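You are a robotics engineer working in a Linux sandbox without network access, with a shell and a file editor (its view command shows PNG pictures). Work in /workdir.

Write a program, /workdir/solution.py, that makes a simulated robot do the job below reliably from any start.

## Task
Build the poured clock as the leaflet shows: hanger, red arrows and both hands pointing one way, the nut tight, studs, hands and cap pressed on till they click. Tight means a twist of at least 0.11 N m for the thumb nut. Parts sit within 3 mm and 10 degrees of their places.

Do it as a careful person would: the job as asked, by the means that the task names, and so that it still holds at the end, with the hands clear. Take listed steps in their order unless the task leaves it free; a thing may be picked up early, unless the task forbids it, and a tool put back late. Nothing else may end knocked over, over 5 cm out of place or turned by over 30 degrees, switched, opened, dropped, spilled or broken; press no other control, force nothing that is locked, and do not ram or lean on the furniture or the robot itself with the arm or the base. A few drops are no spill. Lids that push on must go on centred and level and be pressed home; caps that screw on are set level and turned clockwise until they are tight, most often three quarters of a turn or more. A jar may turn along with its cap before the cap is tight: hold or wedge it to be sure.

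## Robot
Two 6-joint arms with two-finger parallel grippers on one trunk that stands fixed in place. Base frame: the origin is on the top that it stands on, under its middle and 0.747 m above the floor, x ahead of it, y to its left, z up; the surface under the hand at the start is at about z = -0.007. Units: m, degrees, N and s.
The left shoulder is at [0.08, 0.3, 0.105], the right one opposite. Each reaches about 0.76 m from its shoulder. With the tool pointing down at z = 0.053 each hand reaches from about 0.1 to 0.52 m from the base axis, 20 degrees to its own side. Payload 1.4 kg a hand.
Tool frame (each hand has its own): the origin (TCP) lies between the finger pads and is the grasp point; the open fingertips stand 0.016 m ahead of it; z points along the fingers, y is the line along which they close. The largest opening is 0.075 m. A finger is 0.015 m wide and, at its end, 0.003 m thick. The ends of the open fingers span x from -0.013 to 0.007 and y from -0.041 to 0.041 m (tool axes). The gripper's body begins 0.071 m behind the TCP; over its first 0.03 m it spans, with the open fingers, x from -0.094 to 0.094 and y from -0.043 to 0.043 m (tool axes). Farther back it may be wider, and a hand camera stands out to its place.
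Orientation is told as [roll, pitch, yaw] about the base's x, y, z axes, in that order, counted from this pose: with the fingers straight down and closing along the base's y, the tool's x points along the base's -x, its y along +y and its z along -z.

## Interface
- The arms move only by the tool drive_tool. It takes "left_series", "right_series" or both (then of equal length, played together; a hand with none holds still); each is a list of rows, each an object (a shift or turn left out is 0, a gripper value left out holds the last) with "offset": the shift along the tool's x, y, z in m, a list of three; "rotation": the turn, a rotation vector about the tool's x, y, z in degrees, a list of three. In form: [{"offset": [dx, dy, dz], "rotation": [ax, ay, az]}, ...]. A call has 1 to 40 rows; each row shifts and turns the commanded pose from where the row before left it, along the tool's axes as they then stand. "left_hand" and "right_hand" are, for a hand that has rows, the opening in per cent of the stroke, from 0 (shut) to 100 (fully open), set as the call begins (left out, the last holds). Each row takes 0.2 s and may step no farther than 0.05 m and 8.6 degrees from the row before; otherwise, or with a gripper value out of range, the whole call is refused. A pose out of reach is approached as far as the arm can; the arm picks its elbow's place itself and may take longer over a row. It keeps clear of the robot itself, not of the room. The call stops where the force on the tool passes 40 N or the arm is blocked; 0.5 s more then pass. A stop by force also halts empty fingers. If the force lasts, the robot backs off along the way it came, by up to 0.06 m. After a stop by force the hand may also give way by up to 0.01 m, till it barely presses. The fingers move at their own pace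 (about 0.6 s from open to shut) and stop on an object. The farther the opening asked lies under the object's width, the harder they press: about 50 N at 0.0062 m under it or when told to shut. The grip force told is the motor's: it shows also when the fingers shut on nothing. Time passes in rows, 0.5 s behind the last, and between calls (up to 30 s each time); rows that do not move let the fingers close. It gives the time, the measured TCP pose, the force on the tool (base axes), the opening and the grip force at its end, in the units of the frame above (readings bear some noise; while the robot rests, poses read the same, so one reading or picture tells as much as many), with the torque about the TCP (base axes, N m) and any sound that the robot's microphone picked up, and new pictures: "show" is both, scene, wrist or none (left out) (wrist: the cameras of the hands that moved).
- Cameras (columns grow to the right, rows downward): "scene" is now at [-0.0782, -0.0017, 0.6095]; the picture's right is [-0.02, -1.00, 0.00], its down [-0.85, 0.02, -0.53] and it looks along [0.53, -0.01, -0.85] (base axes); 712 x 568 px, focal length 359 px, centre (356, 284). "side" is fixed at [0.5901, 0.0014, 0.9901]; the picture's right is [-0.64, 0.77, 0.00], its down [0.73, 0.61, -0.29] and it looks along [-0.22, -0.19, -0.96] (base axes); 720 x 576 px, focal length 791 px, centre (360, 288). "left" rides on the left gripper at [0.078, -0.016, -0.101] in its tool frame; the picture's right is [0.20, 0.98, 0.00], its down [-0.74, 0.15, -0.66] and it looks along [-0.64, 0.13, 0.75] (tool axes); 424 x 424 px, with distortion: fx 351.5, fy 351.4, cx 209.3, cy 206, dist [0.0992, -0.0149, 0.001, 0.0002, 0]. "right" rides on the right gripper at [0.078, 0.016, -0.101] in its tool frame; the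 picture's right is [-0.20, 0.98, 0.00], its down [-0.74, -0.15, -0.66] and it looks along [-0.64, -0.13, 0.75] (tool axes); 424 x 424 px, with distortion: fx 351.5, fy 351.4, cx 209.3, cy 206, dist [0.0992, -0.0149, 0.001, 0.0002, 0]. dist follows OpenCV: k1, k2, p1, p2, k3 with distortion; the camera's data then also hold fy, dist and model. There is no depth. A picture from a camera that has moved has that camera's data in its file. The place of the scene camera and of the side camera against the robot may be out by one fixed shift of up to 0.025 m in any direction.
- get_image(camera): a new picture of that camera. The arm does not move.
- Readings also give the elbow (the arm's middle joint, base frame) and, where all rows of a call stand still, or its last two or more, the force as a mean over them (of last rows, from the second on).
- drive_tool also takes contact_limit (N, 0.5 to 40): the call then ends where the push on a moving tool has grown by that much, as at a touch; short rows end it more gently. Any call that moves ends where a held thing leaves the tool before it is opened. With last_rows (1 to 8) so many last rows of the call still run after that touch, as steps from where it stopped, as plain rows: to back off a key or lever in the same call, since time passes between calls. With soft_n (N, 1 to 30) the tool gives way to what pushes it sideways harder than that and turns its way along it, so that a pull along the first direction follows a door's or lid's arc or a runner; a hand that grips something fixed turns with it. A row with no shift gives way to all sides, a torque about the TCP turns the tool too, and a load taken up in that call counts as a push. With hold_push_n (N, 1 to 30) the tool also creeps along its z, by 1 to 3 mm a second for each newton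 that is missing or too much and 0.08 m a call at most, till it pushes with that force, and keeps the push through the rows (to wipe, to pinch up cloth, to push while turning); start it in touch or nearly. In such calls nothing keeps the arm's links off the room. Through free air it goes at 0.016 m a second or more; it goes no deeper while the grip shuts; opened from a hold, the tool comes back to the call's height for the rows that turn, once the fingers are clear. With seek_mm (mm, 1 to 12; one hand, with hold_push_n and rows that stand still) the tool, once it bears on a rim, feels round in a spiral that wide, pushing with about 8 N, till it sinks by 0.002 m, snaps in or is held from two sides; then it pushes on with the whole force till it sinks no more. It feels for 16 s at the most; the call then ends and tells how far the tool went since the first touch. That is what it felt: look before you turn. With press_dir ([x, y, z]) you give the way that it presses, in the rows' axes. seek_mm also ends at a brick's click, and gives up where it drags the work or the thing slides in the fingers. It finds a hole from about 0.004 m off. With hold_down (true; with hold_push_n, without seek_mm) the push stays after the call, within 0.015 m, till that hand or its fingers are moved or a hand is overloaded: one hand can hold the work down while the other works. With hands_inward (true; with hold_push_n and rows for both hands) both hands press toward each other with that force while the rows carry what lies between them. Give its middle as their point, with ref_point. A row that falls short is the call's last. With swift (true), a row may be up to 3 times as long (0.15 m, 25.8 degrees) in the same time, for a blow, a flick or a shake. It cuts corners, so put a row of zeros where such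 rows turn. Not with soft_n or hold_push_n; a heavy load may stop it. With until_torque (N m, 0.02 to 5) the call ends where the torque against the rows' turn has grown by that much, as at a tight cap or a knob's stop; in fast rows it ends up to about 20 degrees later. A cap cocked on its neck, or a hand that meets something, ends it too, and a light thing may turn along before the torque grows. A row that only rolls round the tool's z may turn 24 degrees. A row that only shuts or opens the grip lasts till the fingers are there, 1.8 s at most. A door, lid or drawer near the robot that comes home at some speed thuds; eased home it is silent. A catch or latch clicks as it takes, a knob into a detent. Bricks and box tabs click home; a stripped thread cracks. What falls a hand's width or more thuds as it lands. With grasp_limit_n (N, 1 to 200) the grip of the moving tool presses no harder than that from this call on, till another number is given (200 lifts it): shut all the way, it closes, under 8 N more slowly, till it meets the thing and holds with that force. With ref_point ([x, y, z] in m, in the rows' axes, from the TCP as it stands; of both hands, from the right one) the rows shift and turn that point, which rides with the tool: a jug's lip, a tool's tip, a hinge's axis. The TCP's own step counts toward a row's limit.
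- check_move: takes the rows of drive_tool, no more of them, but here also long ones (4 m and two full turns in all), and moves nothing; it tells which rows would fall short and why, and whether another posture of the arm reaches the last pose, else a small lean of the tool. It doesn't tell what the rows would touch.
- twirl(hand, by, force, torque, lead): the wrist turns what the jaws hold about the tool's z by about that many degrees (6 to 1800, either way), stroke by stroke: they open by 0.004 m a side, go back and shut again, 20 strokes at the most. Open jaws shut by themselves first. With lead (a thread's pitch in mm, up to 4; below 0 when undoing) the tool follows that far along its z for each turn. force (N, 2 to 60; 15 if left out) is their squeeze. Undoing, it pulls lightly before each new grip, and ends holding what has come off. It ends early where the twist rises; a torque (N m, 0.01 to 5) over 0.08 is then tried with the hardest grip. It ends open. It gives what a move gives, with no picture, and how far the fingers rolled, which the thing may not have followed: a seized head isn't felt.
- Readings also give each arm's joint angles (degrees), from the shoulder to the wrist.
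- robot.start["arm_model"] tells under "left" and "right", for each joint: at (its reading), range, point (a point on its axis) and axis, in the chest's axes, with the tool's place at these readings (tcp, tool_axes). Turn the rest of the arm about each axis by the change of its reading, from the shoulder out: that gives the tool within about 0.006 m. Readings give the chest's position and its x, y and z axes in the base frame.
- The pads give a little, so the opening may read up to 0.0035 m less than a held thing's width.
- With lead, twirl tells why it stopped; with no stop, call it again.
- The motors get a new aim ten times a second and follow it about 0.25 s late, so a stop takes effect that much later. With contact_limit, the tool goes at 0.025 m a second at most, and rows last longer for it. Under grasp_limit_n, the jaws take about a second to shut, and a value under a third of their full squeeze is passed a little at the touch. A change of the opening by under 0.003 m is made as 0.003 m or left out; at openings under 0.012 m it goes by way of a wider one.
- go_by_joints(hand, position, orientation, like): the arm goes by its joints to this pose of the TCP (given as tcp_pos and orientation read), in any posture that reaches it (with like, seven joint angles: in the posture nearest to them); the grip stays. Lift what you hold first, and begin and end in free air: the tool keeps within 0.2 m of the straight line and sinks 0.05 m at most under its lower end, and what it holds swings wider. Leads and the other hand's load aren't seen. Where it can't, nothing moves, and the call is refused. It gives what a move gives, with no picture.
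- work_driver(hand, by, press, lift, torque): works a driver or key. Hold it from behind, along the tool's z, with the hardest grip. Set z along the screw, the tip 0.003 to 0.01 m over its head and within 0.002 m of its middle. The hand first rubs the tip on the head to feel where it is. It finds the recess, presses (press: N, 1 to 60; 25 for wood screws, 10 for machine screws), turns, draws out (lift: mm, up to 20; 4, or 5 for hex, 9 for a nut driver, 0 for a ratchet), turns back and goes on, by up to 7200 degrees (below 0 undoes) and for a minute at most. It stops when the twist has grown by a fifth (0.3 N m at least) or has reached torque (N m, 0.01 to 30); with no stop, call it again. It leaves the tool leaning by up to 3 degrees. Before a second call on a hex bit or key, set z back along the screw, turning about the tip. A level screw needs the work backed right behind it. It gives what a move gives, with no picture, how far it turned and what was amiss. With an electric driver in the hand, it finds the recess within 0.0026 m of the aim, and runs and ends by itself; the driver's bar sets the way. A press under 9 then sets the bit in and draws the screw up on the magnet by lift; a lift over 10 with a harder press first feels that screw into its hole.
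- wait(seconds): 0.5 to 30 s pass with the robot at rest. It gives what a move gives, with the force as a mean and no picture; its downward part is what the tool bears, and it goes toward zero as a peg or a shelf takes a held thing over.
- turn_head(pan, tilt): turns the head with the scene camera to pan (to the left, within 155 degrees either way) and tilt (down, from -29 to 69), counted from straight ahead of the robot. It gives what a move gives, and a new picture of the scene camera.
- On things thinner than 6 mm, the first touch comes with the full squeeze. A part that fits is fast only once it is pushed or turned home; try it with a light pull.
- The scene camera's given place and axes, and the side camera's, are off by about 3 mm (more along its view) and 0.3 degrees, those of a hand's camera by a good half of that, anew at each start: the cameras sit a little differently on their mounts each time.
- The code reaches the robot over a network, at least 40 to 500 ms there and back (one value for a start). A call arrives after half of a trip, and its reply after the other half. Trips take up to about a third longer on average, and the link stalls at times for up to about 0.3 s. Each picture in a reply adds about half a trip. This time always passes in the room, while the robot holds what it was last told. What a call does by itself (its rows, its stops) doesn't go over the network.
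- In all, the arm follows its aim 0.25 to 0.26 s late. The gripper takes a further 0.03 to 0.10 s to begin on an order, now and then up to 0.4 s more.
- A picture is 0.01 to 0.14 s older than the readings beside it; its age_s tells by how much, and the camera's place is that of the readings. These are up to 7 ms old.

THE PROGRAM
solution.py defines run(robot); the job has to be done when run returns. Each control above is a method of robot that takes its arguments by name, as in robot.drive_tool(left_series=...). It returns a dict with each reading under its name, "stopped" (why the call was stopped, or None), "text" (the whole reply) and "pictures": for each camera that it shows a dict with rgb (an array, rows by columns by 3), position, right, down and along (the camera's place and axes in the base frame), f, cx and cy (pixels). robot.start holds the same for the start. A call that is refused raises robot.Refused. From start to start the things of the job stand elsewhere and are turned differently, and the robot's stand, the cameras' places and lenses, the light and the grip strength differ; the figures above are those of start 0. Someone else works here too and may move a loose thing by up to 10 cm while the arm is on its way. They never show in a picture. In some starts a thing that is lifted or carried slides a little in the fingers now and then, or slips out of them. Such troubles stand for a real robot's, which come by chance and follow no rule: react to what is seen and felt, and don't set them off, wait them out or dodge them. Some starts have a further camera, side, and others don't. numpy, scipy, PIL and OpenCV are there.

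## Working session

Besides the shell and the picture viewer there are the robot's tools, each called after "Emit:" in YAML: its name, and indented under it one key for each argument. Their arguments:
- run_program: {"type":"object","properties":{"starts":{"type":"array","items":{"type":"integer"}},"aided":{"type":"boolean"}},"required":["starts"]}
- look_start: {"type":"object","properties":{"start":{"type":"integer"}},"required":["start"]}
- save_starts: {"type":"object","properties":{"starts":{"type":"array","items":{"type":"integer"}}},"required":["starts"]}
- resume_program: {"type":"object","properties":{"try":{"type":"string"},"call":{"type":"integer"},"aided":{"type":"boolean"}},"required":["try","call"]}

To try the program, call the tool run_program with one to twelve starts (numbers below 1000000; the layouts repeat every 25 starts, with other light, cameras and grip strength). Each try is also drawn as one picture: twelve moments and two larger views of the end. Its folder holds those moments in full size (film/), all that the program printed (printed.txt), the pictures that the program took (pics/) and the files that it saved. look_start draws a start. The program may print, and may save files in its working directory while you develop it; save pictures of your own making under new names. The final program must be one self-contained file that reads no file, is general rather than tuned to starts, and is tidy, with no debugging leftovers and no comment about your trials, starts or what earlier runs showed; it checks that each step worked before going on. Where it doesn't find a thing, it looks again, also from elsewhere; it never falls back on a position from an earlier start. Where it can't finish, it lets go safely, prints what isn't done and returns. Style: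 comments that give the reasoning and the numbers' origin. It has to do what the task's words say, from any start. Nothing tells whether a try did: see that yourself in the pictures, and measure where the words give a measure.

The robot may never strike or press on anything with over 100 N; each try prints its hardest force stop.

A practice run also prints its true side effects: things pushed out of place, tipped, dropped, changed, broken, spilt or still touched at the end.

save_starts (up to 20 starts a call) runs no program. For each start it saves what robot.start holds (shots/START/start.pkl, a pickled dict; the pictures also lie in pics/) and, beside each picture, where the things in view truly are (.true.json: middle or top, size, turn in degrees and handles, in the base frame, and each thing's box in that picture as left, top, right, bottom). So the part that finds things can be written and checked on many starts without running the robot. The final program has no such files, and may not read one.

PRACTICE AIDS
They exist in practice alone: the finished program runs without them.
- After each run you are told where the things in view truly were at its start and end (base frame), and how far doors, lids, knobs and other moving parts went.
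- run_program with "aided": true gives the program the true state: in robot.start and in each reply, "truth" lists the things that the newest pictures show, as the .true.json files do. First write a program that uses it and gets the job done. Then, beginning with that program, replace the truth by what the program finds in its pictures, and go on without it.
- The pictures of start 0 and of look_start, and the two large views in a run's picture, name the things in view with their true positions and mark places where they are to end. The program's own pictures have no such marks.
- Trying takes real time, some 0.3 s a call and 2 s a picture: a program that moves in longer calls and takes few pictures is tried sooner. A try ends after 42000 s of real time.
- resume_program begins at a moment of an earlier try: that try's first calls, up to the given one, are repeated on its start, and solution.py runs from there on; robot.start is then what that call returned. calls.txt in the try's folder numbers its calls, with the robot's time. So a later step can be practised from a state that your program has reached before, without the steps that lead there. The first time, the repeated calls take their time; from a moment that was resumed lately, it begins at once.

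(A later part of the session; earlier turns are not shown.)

```bash
cd /workdir; ls; ls src dev; wc -l src/*.py; cat src/a_base.py src/b_shapes.py
```

```text
dev
pics
runs
shots
solution.py
src
start0
v
dev:
L
S
__pycache__
armfit.py
avg_side.py
build.py
cam.py
colors.py
dialC.pkl
dialba.py
ed.py
fing.py
fingba.py
fingba2.py
geo.pkl
geo.py
geoba.py
geoq.pkl
gr.py
hooks.py
kin.py
lay.py
lf.py
live.py
m1.py
m2.py
m3.py
m4.py
m5.py
m6.py
m7.py
m8.py
masks.pkl
mont.py
mv.py
mv2.py
off.py
old_handling.py
ov.py
ov2.py
prog.py
r1.py
r2.py
resume.txt
runs.py
s4.py
s5.py
step.pkl
step.py
step2.py
step3.py
t_ba.py
t_cls.py
t_cm.py
t_dial.py
t_gam.py
t_head.py
t_plan.py
t_shaft.py
truth.py

src:
a_base.py
b_shapes.py
c_belief.py
d_vision.py
e_arm.py
f_world.py
g_motion.py
h_search.py
i_planning.py
  132 src/a_base.py
  251 src/b_shapes.py
   99 src/c_belief.py
  248 src/d_vision.py
  187 src/e_arm.py
  159 src/f_world.py
  182 src/g_motion.py
   94 src/h_search.py
  215 src/i_planning.py
 1567 total
"""Builds the poured clock of the leaflet.

The arms are soft and their readings are some degrees out, while the parts fit within
tenths of a millimetre. So one Kalman filter keeps the errors of both arms and of the
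cameras together with the poses of all things, and every picture updates it by fitting the
things' edges. Each part is brought over its seat by that filter, finds the last half
millimetre by touch, and is looked at again before the next one is taken.

Lengths are millimetres and angles radians, except at the robot's interface.
"""
import copy
import itertools

import cv2
import numpy as np
from numpy.linalg import inv, norm
from scipy.spatial import ConvexHull
from scipy.spatial.transform import Rotation

DEG = np.pi / 180
X, Y, Z = range(3)


class Trouble(Exception):
    """A step did not work out; it may be tried again."""


# ------------------------------------------------------------------ poses

def shift(x=0.0, y=0.0, z=0.0):
    pose = np.eye(4)
    pose[:3, 3] = x, y, z
    return pose


def turn(axis, angle):
    """The pose turned about one axis; an array of angles gives an array of poses."""
    pose = np.tile(np.eye(4), np.shape(angle) + (1, 1))
    a, b = (axis + 1) % 3, (axis + 2) % 3
    pose[..., a, a] = pose[..., b, b] = np.cos(angle)
    pose[..., b, a] = np.sin(angle)
    pose[..., a, b] = -np.sin(angle)
    return pose


def twist(six):
    """Shift and rotation vector as a pose."""
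    six = np.asarray(six, float)
    pose = np.tile(np.eye(4), six.shape[:-1] + (1, 1))
    pose[..., :3, :3] = Rotation.from_rotvec(six[..., 3:]).as_matrix()
    pose[..., :3, 3] = six[..., :3]
    return pose


def untwist(pose):
    return np.r_[pose[:3, 3], Rotation.from_matrix(pose[:3, :3]).as_rotvec()]


def apply(pose, points):
    return points @ np.swapaxes(pose[..., :3, :3], -1, -2) + pose[..., None, :3, 3]


def adjoint(pose):
    """Carries a small twist from the pose's own axes to the axes it is given in."""
    out = np.zeros((6, 6))
    out[:3, :3] = out[3:, 3:] = pose[:3, :3]
    out[:3, 3:] = np.cross(pose[:3, 3], pose[:3, :3].T).T
    return out


def wrap(angle):
    return (angle + np.pi) % (2 * np.pi) - np.pi


def yaw_of(pose):
    return np.arctan2(pose[1, 0] - pose[0, 1], pose[0, 0] + pose[1, 1])


def tilt_of(pose):
    return np.arccos(np.clip(pose[2, 2], -1, 1))


def upright(pose):
    """The pose with its tilt taken out."""
    return shift(*pose[:3, 3]) @ turn(Z, yaw_of(pose))


# ------------------------------------------------------------------ arm kinematics

# Offset and axis of each joint, and the joints' ranges, as in robot.start["arm_model"].
# The fingers stand 44 mm off the last joint's axis.
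LINKS = [((60, 0, 105), Z), ((20, 0, 0), Y), ((0, 0, 264), Y),
         ((-60, 0, 245), Y), ((0, 0, 74), X), ((0, 0, 0), Z)]
TCP = np.array([44, 0, 166.2])
ARM_Y = 300
RANGES = DEG * np.array([[-148, -88, 2, -88, -88, -118], [148, 118, 175, 88, 88, 118]])
STRAIGHT = np.arctan2(60, 245)          # the elbow's reading with the arm stretched out
STROKE = 75
DOWN = turn(Y, np.pi)                   # the tool's axes with the fingers straight down


def link_poses(side, joints):
    """Poses of the six links and of the tool; side is 1 for the left arm, -1 for the right."""
    pose, poses = shift(y=side * ARM_Y), []
    for k, (offset, axis) in enumerate(LINKS):
        pose = pose @ shift(*offset) @ turn(axis, joints[..., k])
        poses.append(pose)
    return poses + [pose @ shift(*TCP)]


def joints_for(side, tool):
    """Closed-form joint angles with the elbow up; NaN where a pose is out of reach."""
    wrist = tool[..., :3, 3] - tool[..., :3, :3] @ TCP - LINKS[0][0] - [0, side * ARM_Y, 0]
    swivel = np.arctan2(wrist[..., 1], wrist[..., 0])
    hand = turn(Z, -swivel) @ tool
    pitch = np.arctan2(hand[..., 0, 2], hand[..., 2, 2]) % (2 * np.pi)
    out = norm(wrist[..., :2], axis=-1) - 20 - 74 * np.sin(pitch)
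    up = wrist[..., 2] - 74 * np.cos(pitch)
    upper, fore = 264, np.hypot(245, 60)
    cosine = (out ** 2 + up ** 2 - upper ** 2 - fore ** 2) / (2 * upper * fore)
    bend = np.arccos(np.where(abs(cosine) < 1, cosine, np.nan))
    shoulder = np.arctan2(out, up) - np.arctan2(fore * np.sin(bend), upper + fore * cosine)
    elbow = bend + STRAIGHT
    return np.stack([swivel, shoulder, elbow, pitch - shoulder - elbow,
                     np.arcsin(np.clip(-hand[..., 1, 2], -1, 1)),
                     np.arctan2(hand[..., 1, 0], hand[..., 1, 1])], -1)


def joint_room(joints):
    """How far the joint nearest to its end stop is from it; negative if out of reach."""
    room = np.minimum(joints - RANGES[0], RANGES[1] - joints).min(-1)
    return np.nan_to_num(room, nan=-1.0)
# ------------------------------------------------------------------ shapes

TABLE, GREY, DARK, PAPER, WOOD, GOLD, RED, BLUE = range(8)      # colour classes


def box(x0, x1, y0, y1):
    (x0, x1), (y0, y1) = sorted((x0, x1)), sorted((y0, y1))
    return np.array([[x0, y0], [x1, y0], [x1, y1], [x0, y1]], float)


def circle(diameter, x=0.0, y=0.0, corners=32):
    """A polygon whose sides touch the circle."""
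    angle = (np.arange(corners) + 0.5) * 2 * np.pi / corners
    return [x, y] + diameter / 2 / np.cos(np.pi / corners) * np.c_[np.cos(angle), np.sin(angle)]


def grid(xs, ys):
    return np.array(list(itertools.product(xs, ys)), float)


def at_height(outline, z):
    return np.c_[outline, np.full(len(outline), z)]


class Shape:
    """What a thing looks like: edge points, convex solids and spots of known colour."""

    def __init__(self, spacing):
        self.spacing = spacing
        self.edges = np.zeros((0, 13))      # point, direction, both faces' normals, is it sharp
        self.spots = np.zeros((0, 5))       # point, colour class, weight (below 0: not this class)
        self.solids = []                    # each as its planes' equations and its corners
        self.corners = np.zeros((0, 3))

    def line(self, start, end, left=(0, 0, 1), right=(0, 0, 1), sharp=True):
        way = np.subtract(end, start)
        count = max(1, round(norm(way) / self.spacing))
        points = start + np.outer((np.arange(count) + 0.5) / count, way)
        rest = np.tile(np.r_[way / norm(way), left, right, sharp], (count, 1))
        self.edges = np.r_[self.edges, np.c_[points, rest]]
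        return self

    def mark(self, outline, z):
        """An outline on a level face: a print or the mouth of a hole."""
        points = at_height(outline, z)
        for start, end in zip(points, np.roll(points, -1, 0)):
            self.line(start, end)
        return self

    def bore(self, diameter, height, x=0.0, y=0.0):
        """A hole right through: one sees the near half of its top and the far half of its foot."""
        outline = circle(diameter, x, y, 24)
        for start, end in zip(outline, np.roll(outline, -1, 0)):
            inward = [*([x, y] - (start + end) / 2), 0]
            self.line([*start, height], [*end, height], (0, 0, 1), inward, False)
            self.line([*start, 0], [*end, 0], (0, 0, -1), inward, False)
        return self

    def solid(self, corners):
        self.solids.append((np.unique(ConvexHull(corners).equations.round(5), axis=0), corners))
        self.corners = np.r_[self.corners, corners]
        return self

    def loft(self, levels):
        """A convex body through (outline, height, sharp) levels. Edges that are not sharp,
        or have no contrast across them, count only where they form the silhouette."""
        rings = np.array([at_height(outline, z) for outline, z, _ in levels])
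        ahead = np.roll(rings, -1, 1)
        faces = np.cross(ahead[:-1] - rings[:-1], rings[1:] - rings[:-1])
        faces /= norm(faces, axis=2, keepdims=True)
        lid = np.broadcast_to([0.0, 0.0, 1.0], faces[:1].shape)
        faces = np.r_[-lid, faces, lid]
        for level, k in np.ndindex(rings.shape[:2]):
            below, above = faces[level], faces[level + 1]
            self.line(rings[level, k], ahead[level, k], below[k], above[k], levels[level][2])
            if level:
                self.line(rings[level - 1, k], rings[level, k], below[k - 1], below[k], False)
        return self.solid(rings[:, ::max(1, rings.shape[1] // 16)].reshape(-1, 3))

    def prism(self, outline, z0, z1, sharp_top=True):
        return self.loft([(outline, z0, False), (outline, z1, sharp_top)])

    def lathe(self, profile):
        return self.loft([(circle(diameter), z, False) for diameter, z in profile])

    def colour(self, kind, points, z, weight=1.0):
        points = at_height(np.reshape(points, (-1, 2)), z)
        rest = np.tile([kind, weight / len(points)], (len(points), 1))
        self.spots = np.r_[self.spots, np.c_[points, rest]]
        return self

    def arrow(self, half_width, base, tip, z, weight):
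        outline = np.array([[-half_width, base], [half_width, base], [0, tip]])
        return self.mark(outline, z).colour(RED, 0.3 * outline + 0.7 * outline.mean(0), z, weight)


# All sizes below were measured by fitting these shapes to close pictures of the kit.
# Each thing's origin is under its axis, and its arrow or tip points along +y.

def holder_shape():
    shape = Shape(4).prism(box(-85, 85, -75, 100), 0, 11.7).arrow(11.8, 80.4, 97.1, 12, 0.5)
    bracket = [(34.7, -34.7), (34.7, 34.7), (14.1, 34.7), (14.1, 28.8),
               (28.8, 28.8), (28.8, -28.8), (14.1, -28.8), (14.1, -34.7)]
    for sx in (-1, 1):
        shape.mark(np.multiply(bracket, [sx, 1]), 18.2)
        bars = [box(sx * 28.8, sx * 34.7, -34.7, 34.7)]
        for sy in (-1, 1):
            shape.prism(circle(13.7, sx * 46.1, sy * 46.1), 12, 33)
            bars.append(box(sx * 14.1, sx * 28.8, sy * 28.8, sy * 34.7))
        for bar in bars:
            shape.solid(np.r_[at_height(bar, 12), at_height(bar, 18.2)])
    plate = np.r_[grid((-73, 73), (-63, -25, 12, 50, 88)), grid((-30, 30), (-63, 88)), [[0, 62]]]
    around = np.r_[grid((-99, 99), (-55, 12, 80)), grid((-65, 0, 65), (-89, 114))]
    return shape.colour(GREY, plate, 12).colour(GREY, around, 12, -0.7)


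def board_shape():
    shape = Shape(4).prism(box(-90, 90, -110, 110), 0, 7.6).prism(box(-80, 80, -42, -18), 8, 18)
    for y in (20, 50):
        shape.prism(box(-19.9, 79.7, y - 3.8, y + 3.8), 8, 17.7)
    for x in (-60, -20, 20, 60):
        shape.mark(circle(6.6, x, -30, 16), 18)
    for name in ("hanger", "rubber washer", "steel washer", "thumb nut"):
        for diameter, top in ((12, 17.7), (6, 24.5)):           # a pedestal and its peg
            outline = circle(diameter, *ON_BOARD[name][:2], 8)
            shape.solid(np.r_[at_height(outline, 8), at_height(outline, top)])
    wood = np.r_[grid((-80, 80), (-100, -60, 0, 60, 100)), grid((-30, 25), (-55, 0, 100))]
    around = np.r_[grid((-104, 104), (-90, 0, 90)), grid((-70, 0, 70), (-124, 124))]
    return shape.colour(WOOD, wood, 8).colour(WOOD, around, 8, -0.7)


def dial_shape():
    shape = Shape(3).prism(circle(150, corners=96), 0, 5, False).mark(circle(8.6), 5)
    for hour in range(12):
        outline = box(-1.2, 1.2, 56.9, 69.2) if hour % 3 else circle(6.5, 0, 60, 24)
        shape.mark(outline @ turn(Z, hour * 30 * DEG)[:2, :2], 5)
    shape.colour(BLUE, np.r_[circle(125, corners=12), circle(40, corners=5)], 5)
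    shape.colour(BLUE, circle(178, corners=12), 5, -0.7).colour(BLUE, [0, 37.5], 5, -0.3)
    return shape.arrow(6.1, 33.1, 46, 5, 0.5)


def movement_shape():
    def square(inset):                  # 56 mm wide; chamfers stand in for its rounded edges
        corners = circle(2 * (2.75 - inset), corners=8)
        return corners + 25.25 * np.sign(corners)

    shape = Shape(2).loft([(square(inset), z, False)
                           for inset, z in ((1.8, 0), (0, 1.8), (0, 15.3), (1.8, 17.1))])
    for (_, z0), (diameter, z1) in zip([(0, 17.2)] + SHAFT, SHAFT):
        shape.prism(circle(diameter, corners=16), z0, z1, False)
    shape.colour(DARK, np.r_[grid((-20, 20), (-20, 0, 20)), [[0, -20]]], 17.1)
    return shape.colour(DARK, circle(104, corners=10), 10, -1).arrow(7.4, 16, 26.5, 17.2, 0.8)


def washer_shape(diameter, height, kind):
    shape = Shape(1).prism(circle(diameter, corners=48), 0, height, False)
    shape.bore(8.6, height).colour(kind, circle(diameter / 2 + 4.3, corners=8), height)
    return shape.colour(kind, circle(diameter + 12, corners=8), height / 2, -0.7)


def nut_shape():
    shape = Shape(1).prism(circle(22.5, corners=48), 0, 8).mark(circle(8.5), 8)
    return shape.colour(GOLD, circle(16, corners=8), 8).colour(GOLD, circle(40, corners=8), 4, -0.7)


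def hanger_shape():
    shape = Shape(1.5).prism(box(-11, 11, -12, 46), 0, 1.2, False)
    shape.prism(box(-5.9, 5.9, 46, 60), 0, 1.2, False)
    shape.mark(circle(8.6), 1.2).mark(circle(5.3, 0, 53, 16), 1.2)
    shape.colour(GREY, grid((-7, 7), (-7, 10, 25, 40)), 1.2)
    return shape.colour(GREY, grid((-17, 17), (-7, 10, 25, 40)), 0, -0.7)


def hand_shape(hole, half_width, widest, length, kind):
    blade = [(3, 6), (half_width, widest), (0, length), (-half_width, widest), (-3, 6)]
    shape = Shape(1.5).prism(circle(15), 0, 6.5).mark(circle(hole, corners=24), 6.5)
    shape.prism(np.array(blade), 0, 1.3, False)
    along = np.linspace(12, widest, 4)
    shape.colour(kind, grid([0], along), 1.3, 0.6).colour(kind, circle(10, corners=6), 6.5, 0.4)
    return shape.colour(kind, grid((-13, 13), along), 0, -0.7)


def knob_shape(profile, kind):
    """A stud or the cap: 12 mm wide and round."""
    top = profile[-1][1]
    shape = Shape(1).lathe(profile).colour(kind, circle(5, corners=6), top)
    return shape.colour(kind, circle(30, corners=8), top - 5, -0.7)


def leaflet_shape():
    """An A3 sheet that leans back on its foot; the origin is under its front edge."""
    foot, top = box(-210, 210, 0, 136), box(-210, 210, 134, 136)
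    shape = Shape(6).loft([(foot, 0, False), (top, 265, False)])
    shape.solid(np.r_[at_height(box(-210, 210, 0, 195), 0), at_height(foot, 3)])
    for part in (0.07, 0.36, 0.65, 0.94):
        y, z = [134 * part - 1], 265 * part
        shape.colour(PAPER, grid(np.linspace(-195, 195, 7), y), z, 0.25)
        shape.colour(PAPER, grid((-232, 232), y), z, -0.08)
    shape.colour(PAPER, grid((-150, 0, 150), [145]), 287, -0.2)
    return shape.colour(TABLE, grid(np.linspace(-195, 195, 7), [-14]), 0, 0.4)


def finger_outline(opening):
    """Lines of both fingers that their camera sees against the background, in tool axes."""
    lines = ([(6, 0, 13.8), (-3.2, 0, 13.8)],
             [(-4.23, 0, 13.8), (-20.4, 0.29, -4), (-36.4, 1.4, -22), (-51.55, 2.5, -38)],
             [(7, 2.92, 13), (7.1, 7.52, -13.2), (7.2, 20.7, -45)],
             [(7, 0.4, 13.8), (7, 2.2, 13.8)])
    shape = Shape(1.5)
    for side, line in itertools.product((-1, 1), lines):
        points = np.add(line, [0, opening / 2, 0]) * [1, side, 1]
        for start, end in zip(points, points[1:]):
            shape.line(start, end, (1, 0, 0), (1, 0, 0))
    return shape


# The movement's shaft from the thread up to the pin: diameter and height of each step.
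SHAFT = [(7.7, 33.5), (7.3, 39), (5.9, 45.4), (3.9, 52.2), (2.2, 57)]
# Where the parts lie on the parts board, 18 mm over its underside: x, y and turn.
ON_BOARD = {"hanger": (-60, 30, 0), "rubber washer": (-60, -85, 0),
            "steel washer": (-10, -85, 0), "thumb nut": (40, -85, 0),
            "hour hand": (5, 88, np.pi), "minute hand": (55, 88, np.pi)}
SHAPES = {
    "holder": holder_shape(), "board": board_shape(), "dial": dial_shape(),
    "movement": movement_shape(), "leaflet": leaflet_shape(), "hanger": hanger_shape(),
    "puck": Shape(3).prism(circle(76, corners=64), 0, 35).colour(WOOD, circle(50, corners=8), 35),
    "rubber washer": washer_shape(24, 3, DARK), "steel washer": washer_shape(20, 1.6, GREY),
    "thumb nut": nut_shape(),
    "hour hand": hand_shape(6, 6.4, 27.7, 40, GREY),
    "minute hand": hand_shape(4.2, 4.4, 47.6, 68, GOLD),
    "stud": knob_shape([(12, 4.6), (12, 12.2), (11.1, 13.3), (9, 13.7)], GOLD)
    .lathe([(3.5, 0), (6, 1.8), (6, 4.6)]),
    "cap": knob_shape([(12, 0), (12, 9), (4, 12)], RED),
}
KNOBS = ("stud", "cap")
# The leaflet's steps in their order. For each part: the height of its seat on what takes it
# (the nut's is the top of the thread), the height over that below which it has passed every
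# edge on which it can catch, and the height at which the hand aims.
SEATS = {"movement": (12, 2.5, -2), "hanger": (17.1, 6, 3.5), "rubber washer": (18.3, 7, 4),
         "dial": (21.2, 15, 12.5), "steel washer": (26.2, 7, 4), "thumb nut": (33.5, 2.8, -2),
         "stud": (0.4, 2.4, -3), "hour hand": (39, 4, -2), "minute hand": (45.4, 4.2, -2),
         "cap": (52.2, 2.5, -3)}


def resting_poses(thing):
    """How a thing can rest on a level face: upright, and a knob also on its side or head."""
    if thing.name not in KNOBS:
        return [np.eye(4)]
    height = thing.shape.corners[:, Z].max()
    return [np.eye(4), shift(z=6) @ turn(Y, np.pi / 2) @ shift(z=-height / 2),
            shift(z=height) @ turn(Y, np.pi)]
```

```bash
cd /workdir; cat src/c_belief.py src/e_arm.py
```

```text
# ------------------------------------------------------------------ what is known, and how well

def doubt(xy=0.0, z=0.0, tilt=0.0, yaw=0.0):
    """Standard deviations of a pose; the angles are given in degrees."""
    return np.array([xy, xy, z, tilt * DEG, tilt * DEG, yaw * DEG])


class Belief:
    """One Kalman filter over all unknowns, so that what a picture tells of one thing also
    corrects the arm that took it and everything that arm has seen before."""

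    def __init__(self):
        self.mean = np.zeros(0)
        self.cov = np.zeros((0, 0))

    def add(self, sigmas):
        index = len(self.mean) + np.arange(len(sigmas))
        self.mean = np.pad(self.mean, (0, len(index)))
        self.cov = np.pad(self.cov, (0, len(index)))
        self.fade(index, 0, sigmas)
        return index

    def fade(self, index, kept, sigmas):
        """These unknowns keep that share of their value and get fresh noise."""
        scale = np.ones(len(self.mean))
        scale[index] = kept
        self.mean = self.mean * scale
        self.cov = self.cov * np.outer(scale, scale)
        self.cov[index, index] += np.square(sigmas)

    def gain(self, rows):
        """Kalman gain for measurement rows that are scaled to unit noise."""
        spread = self.cov @ rows.T
        return spread @ inv(rows @ spread + np.eye(len(rows)))

    def update(self, rows, misses):
        gain = self.gain(rows)
        self.mean = self.mean + gain @ misses
        cov = self.cov - gain @ (rows @ self.cov)
        self.cov = (cov + cov.T) / 2


class Frame:
    """A pose that is known, with some doubt, relative to a parent frame."""

    def __init__(self, belief, parent, local, sigmas):
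        self.belief, self.parent, self.local = belief, parent, local
        self.index = belief.add(sigmas)

    def state(self):
        """The pose in base axes and its twist for a change of each unknown."""
        if self.parent:
            base, slopes = self.parent.state()
        else:
            base, slopes = np.eye(4), np.zeros((6, len(self.belief.mean)))
        error = self.belief.mean[self.index]
        slopes[:, self.index] = adjoint(base @ self.local @ shift(*error[:3]))
        return base @ self.local @ twist(error), slopes

    @property
    def pose(self):
        return self.state()[0]

    def seen_from(self, other):
        """The pose in the other's axes, with the slopes in its own."""
        (pose, slopes), (base, base_slopes) = self.state(), other.state()
        return inv(base) @ pose, adjoint(inv(pose)) @ (slopes - base_slopes)

    def within(self, other):
        return inv(other.pose) @ self.pose

    def put(self, parent, local, sigmas):
        """Forgets where it was."""
        self.parent, self.local = parent, local
        self.belief.fade(self.index, 0, sigmas)

    def loosen(self, sigmas):
        self.belief.fade(self.index, 1, sigmas)

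    def hand_over(self, parent, step=np.eye(4)):
        """From now on it moves with another parent; what is known of it is kept. A step in
        its own axes corrects a pose that was taken for a look-alike."""
        local, slopes = self.seen_from(parent)
        self.parent, self.local = parent, local @ step
        change = np.eye(len(self.belief.mean))
        change[self.index] = adjoint(inv(step)) @ slopes
        self.belief.cov = change @ self.belief.cov @ change.T
        self.belief.mean = self.belief.mean.copy()
        self.belief.mean[self.index] = 0


class Thing(Frame):
    def __init__(self, belief, name, shape):
        super().__init__(belief, None, np.eye(4), doubt())
        self.name, self.shape = name, shape

    def rests_on(self, other):
        parent = self.parent
        return parent is other or isinstance(parent, Thing) and parent.rests_on(other)
# ------------------------------------------------------------------ one arm

# Rough mass (kg) and centre of links 2 to 6; they only give the pattern of the joints' sag.
MASSES = [(1.4, (0, 0, 132)), (1.0, (-30, 0, 122)), (0.45, (-40, 0, 37)), (0.4, (0, 0, 0)),
          (0.7, (5, 0, 75))]
# How far a joint may be from its reading: a fixed offset, sag per N m, two terms that vary
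# with its angle, and play, which is new after each move.
JOINT_DOUBT = DEG * np.array([[2.5] * 6, [0, 0.15, 0.5, 0.7, 0.7, 0.7], [0.6] * 6, [0.6] * 6])
PLAY = DEG * np.array([0.18, 0.12, 0.15, 0.18, 0.15, 0.15])
# Friction leaves each joint this far short of its command, so commands lead by as much. The
# lead builds up over the joint's first travel. Both were measured with small steps.
FRICTION = DEG * np.array([0.18, 0.28, 0.27, 0.20, 0.15, 0.20])
FRICTION_TRAVEL = DEG * np.array([0.17, 0.05, 0.05, 0.07, 0.05, 0.07])
ROW_GRAIN = doubt(0.1, 0.1, 0.01, 0.01)     # finer parts of a row get lost on the way
MOST_TRIM = doubt(7, 7, 2, 2)           # more than friction explains; it would press with 4 N
# Sections of a finger: z, far x, inner and outer y from its pad. The near x is always 7.
FINGER = np.array([[14.5, -4, 0, 3], [-13, -28, 0.8, 7.5], [-45, -58, 3, 21], [-72, -84, 8, 27]])


def finger_hulls(opening, margin=0):
    return np.array([[(x, side * (opening / 2 + y), z) for z, far, inner, outer in FINGER
                      for x in (far - margin, 7 + margin) for y in (inner - margin, outer + margin)]
                     for side in (-1, 1)])


def finger_points(opening):
    points = []
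    for z in (14.5, 10, 5, -1, -8, -16, -25, -35, -45):
        far, inner, outer = (np.interp(-z, -FINGER[:, 0], FINGER[:, k]) for k in (1, 2, 3))
        ys = np.outer([-1, 1], opening / 2 + np.array([inner, outer])).ravel()
        points.append(at_height(grid(np.linspace(far, 7, 3 if z > 0 else 5), ys), z))
    return np.concatenate(points)


def body_points(opening):
    """The gripper behind its fingers: racks that slide out with them, motor and camera."""
    half = max(43, opening / 2 + 28)
    return np.r_[at_height(grid(np.linspace(-72, 7, 5), (-opening / 2 - 25, opening / 2 + 25)), -60),
                 at_height(grid(np.linspace(-93, 6, 6), np.linspace(-half, half, 5)), -71),
                 at_height(grid((-93, -44, 6), (-half, half)), -88),
                 np.concatenate([at_height(circle(62, -44, 0, 8), z) for z in (-115, -150, -195)]),
                 np.array(list(itertools.product((64, 82, 100), (-32, 0, 32), (-124, -90)))),
                 at_height(grid((10, 30, 50), (-10, 10)), -95)]


def arm_points(side, joints):
    """Points round the wrist's motors and the forearm, in base axes."""
    links = link_poses(side, joints)
    wrist = np.array(list(itertools.product((-105, -35, 35), (-40, 40), (-35, 40, 105))))
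    forearm = np.array(list(itertools.product((-85, -30), (-30, 30), (60, 140, 220))))
    return np.concatenate([apply(links[3], wrist), apply(links[2], forearm)], -2)


class Arm:
    """Drives one arm by true poses, and is the frame of its tool."""

    def __init__(self, robot, belief, name):
        self.robot, self.belief, self.name = robot, belief, name
        self.side = side = 1 if name == "left" else -1
        self.terms = belief.add(JOINT_DOUBT.ravel()).reshape(JOINT_DOUBT.shape)
        self.play = belief.add(PLAY)
        self.foot = belief.add([3, 3, 2])
        mount = shift(78, -16 * side, -101)
        mount[:3, :3] = Rotation.from_matrix(np.transpose([
            [0.203 * side, 0.979, 0], [-0.739, 0.153 * side, -0.656],
            [-0.6426, 0.133 * side, 0.7545]])).as_matrix()
        self.camera = Frame(belief, self, mount @ shift(z=-1.1), doubt(1, 2.1, 0.16, 0.16))
        self.held = None
        self.joints = np.zeros(6)
        self.read(robot.start)
        self.restart()

    def restart(self):
        """After a stop, or a call that steers itself, the robot's command is where the arm is."""
        self.command, self.aim = self.reading, self.joints
        self.slack = self.trim = np.zeros(6)

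    def read(self, reply):
        self.reading = shift(*np.multiply(reply[self.name + "_tcp_pos"], 1000))
        self.reading[:3, :3] = Rotation.from_euler(
            "xyz", reply[self.name + "_orientation"], degrees=True).as_matrix() @ DOWN[:3, :3]
        self.opening = 1000 * reply[self.name + "_opening"]
        joints = joints_for(self.side, self.reading)
        kept = np.exp(-abs(joints - self.joints) / (0.6 * DEG) - 0.05)
        self.belief.fade(self.play, kept, PLAY * np.sqrt(1 - kept ** 2))
        self.joints, self.pattern, self.known = joints, self.patterns(joints), {}

    def patterns(self, joints):
        """What the terms of JOINT_DOUBT are multiplied by in a posture."""
        links = link_poses(self.side, joints)
        torque, mass, moment = np.zeros(joints.shape), 0, 0
        for k in range(5, 0, -1):
            mass += MASSES[k - 1][0]
            moment = moment + MASSES[k - 1][0] * (links[k] @ [*MASSES[k - 1][1], 1])[..., :3]
            lever = (moment - mass * links[k][..., :3, 3]) / 1000
            torque[..., k] = (np.cross(lever, [0, 0, -9.81]) * links[k][..., :3, LINKS[k][1]]).sum(-1)
        swing = joints - DEG * np.array([0, 20, 90, 60, 0, 0])      # from a usual posture
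        return np.stack([np.ones(joints.shape), torque, np.sin(swing), 1 - np.cos(swing)], -2)

    def state(self):
        mean = self.belief.mean
        joints = self.joints + (self.pattern * mean[self.terms]).sum(0) + mean[self.play]
        key = len(mean), *joints, *mean[self.foot]
            links = shift(*mean[self.foot]) @ link_poses(self.side, joints)
            axes = np.array([link[:3, axis] for link, (_, axis) in zip(links, LINKS)])
            screws = np.c_[np.cross(links[:6, :3, 3], axes), axes].T
            slopes = np.zeros((6, len(mean)))
            slopes[:, self.terms] = screws[:, None] * self.pattern
            slopes[:, self.play] = screws
            slopes[:3, self.foot] = np.eye(3)
            self.known = {key: (links[6], slopes)}
        return tuple(part.copy() for part in self.known[key])

    @property
    def pose(self):
        return self.state()[0]

    @property
    def shape(self):
        left, right = finger_hulls(self.opening, 0.4)
        return Shape(99).solid(left).solid(right)

    def joints_at(self, tool):
        """The joint readings at which the tool truly has this pose."""
        true = joints = joints_for(self.side, shift(*-self.belief.mean[self.foot]) @ tool)
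        for _ in range(2):
            joints = true - (self.patterns(joints) * self.belief.mean[self.terms]).sum(-2)
        return joints

    def tool_at(self, joints):
        joints = joints + (self.patterns(joints) * self.belief.mean[self.terms]).sum(-2)
        return shift(*self.belief.mean[self.foot]) @ link_poses(self.side, joints)[6]

    def drive(self, postures, opening=None, **options):
        """Moves through the joint readings, one to a row. The robot's command carries over
        from call to call, so it is kept here too."""
        if not np.isfinite(postures).all():
            raise Trouble(f"a pose is out of the {self.name} arm's reach")
        if opening is not None:
            options[self.name + "_hand"] = float(np.clip(100 * opening / STROKE, 0, 100))
        for first in range(0, len(postures), 40):
            rows = []
            for aim in np.clip(postures[first:first + 40], *RANGES):
                self.slack = np.clip(self.slack + (aim - self.aim) / FRICTION_TRAVEL, -1, 1)
                command = link_poses(self.side, np.clip(aim + FRICTION * self.slack, *RANGES))[6]
                step = ROW_GRAIN * np.round(untwist(inv(self.command) @ command) / ROW_GRAIN)
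                self.aim, self.command = aim, self.command @ twist(step)
                rows.append({"offset": (step[:3] / 1000).tolist(),
                             "rotation": (step[3:] / DEG).tolist()})
            reply = self.robot.drive_tool(**{self.name + "_series": rows}, **options)
            self.read(reply)
            log_move(self, len(rows), options, reply)  #dev
            if reply["stopped"]:
                self.restart()
                break
        return reply

    def follow(self, poses, free=True, **options):
        """Moves through true poses. If the tool is free, what it is off its aim is partly sag
        and partly chance, and most of it is trimmed away; else it is a push, and is not."""
        if free:
            error = untwist(inv(self.pose) @ self.tool_at(self.aim))
            self.trim = np.clip(0.7 * self.trim + 0.3 * error, -MOST_TRIM, MOST_TRIM)
        return self.drive(self.joints_at(np.array([*poses, poses[-1]]) @ twist(self.trim)), **options)

    def steered(self, rows, **options):
        reply = self.robot.drive_tool(**{self.name + "_series": rows}, **options)
        self.read(reply)
        log_move(self, len(rows), options, reply)  #dev
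        self.restart()
        return reply

    def move(self, goal, step=12.0, **options):
        return self.follow(between(self.pose, goal, step), **options)

    def set_opening(self, opening, rows=3, **options):
        return self.drive([self.aim] * rows, opening, **options)


def between(start, end, step=20.0, turn_step=7 * DEG):
    """Poses along the straight way from one pose to another, without the first."""
    way = end[:3, 3] - start[:3, 3]
    swing = untwist(inv(start) @ end) * [0, 0, 0, 1, 1, 1]
    count = int(np.ceil(max(norm(way) / step, norm(swing) / turn_step, 1e-9)))
    return np.array([shift(*way * k / count) @ start @ twist(swing * k / count)
                     for k in range(1, count + 1)])
```

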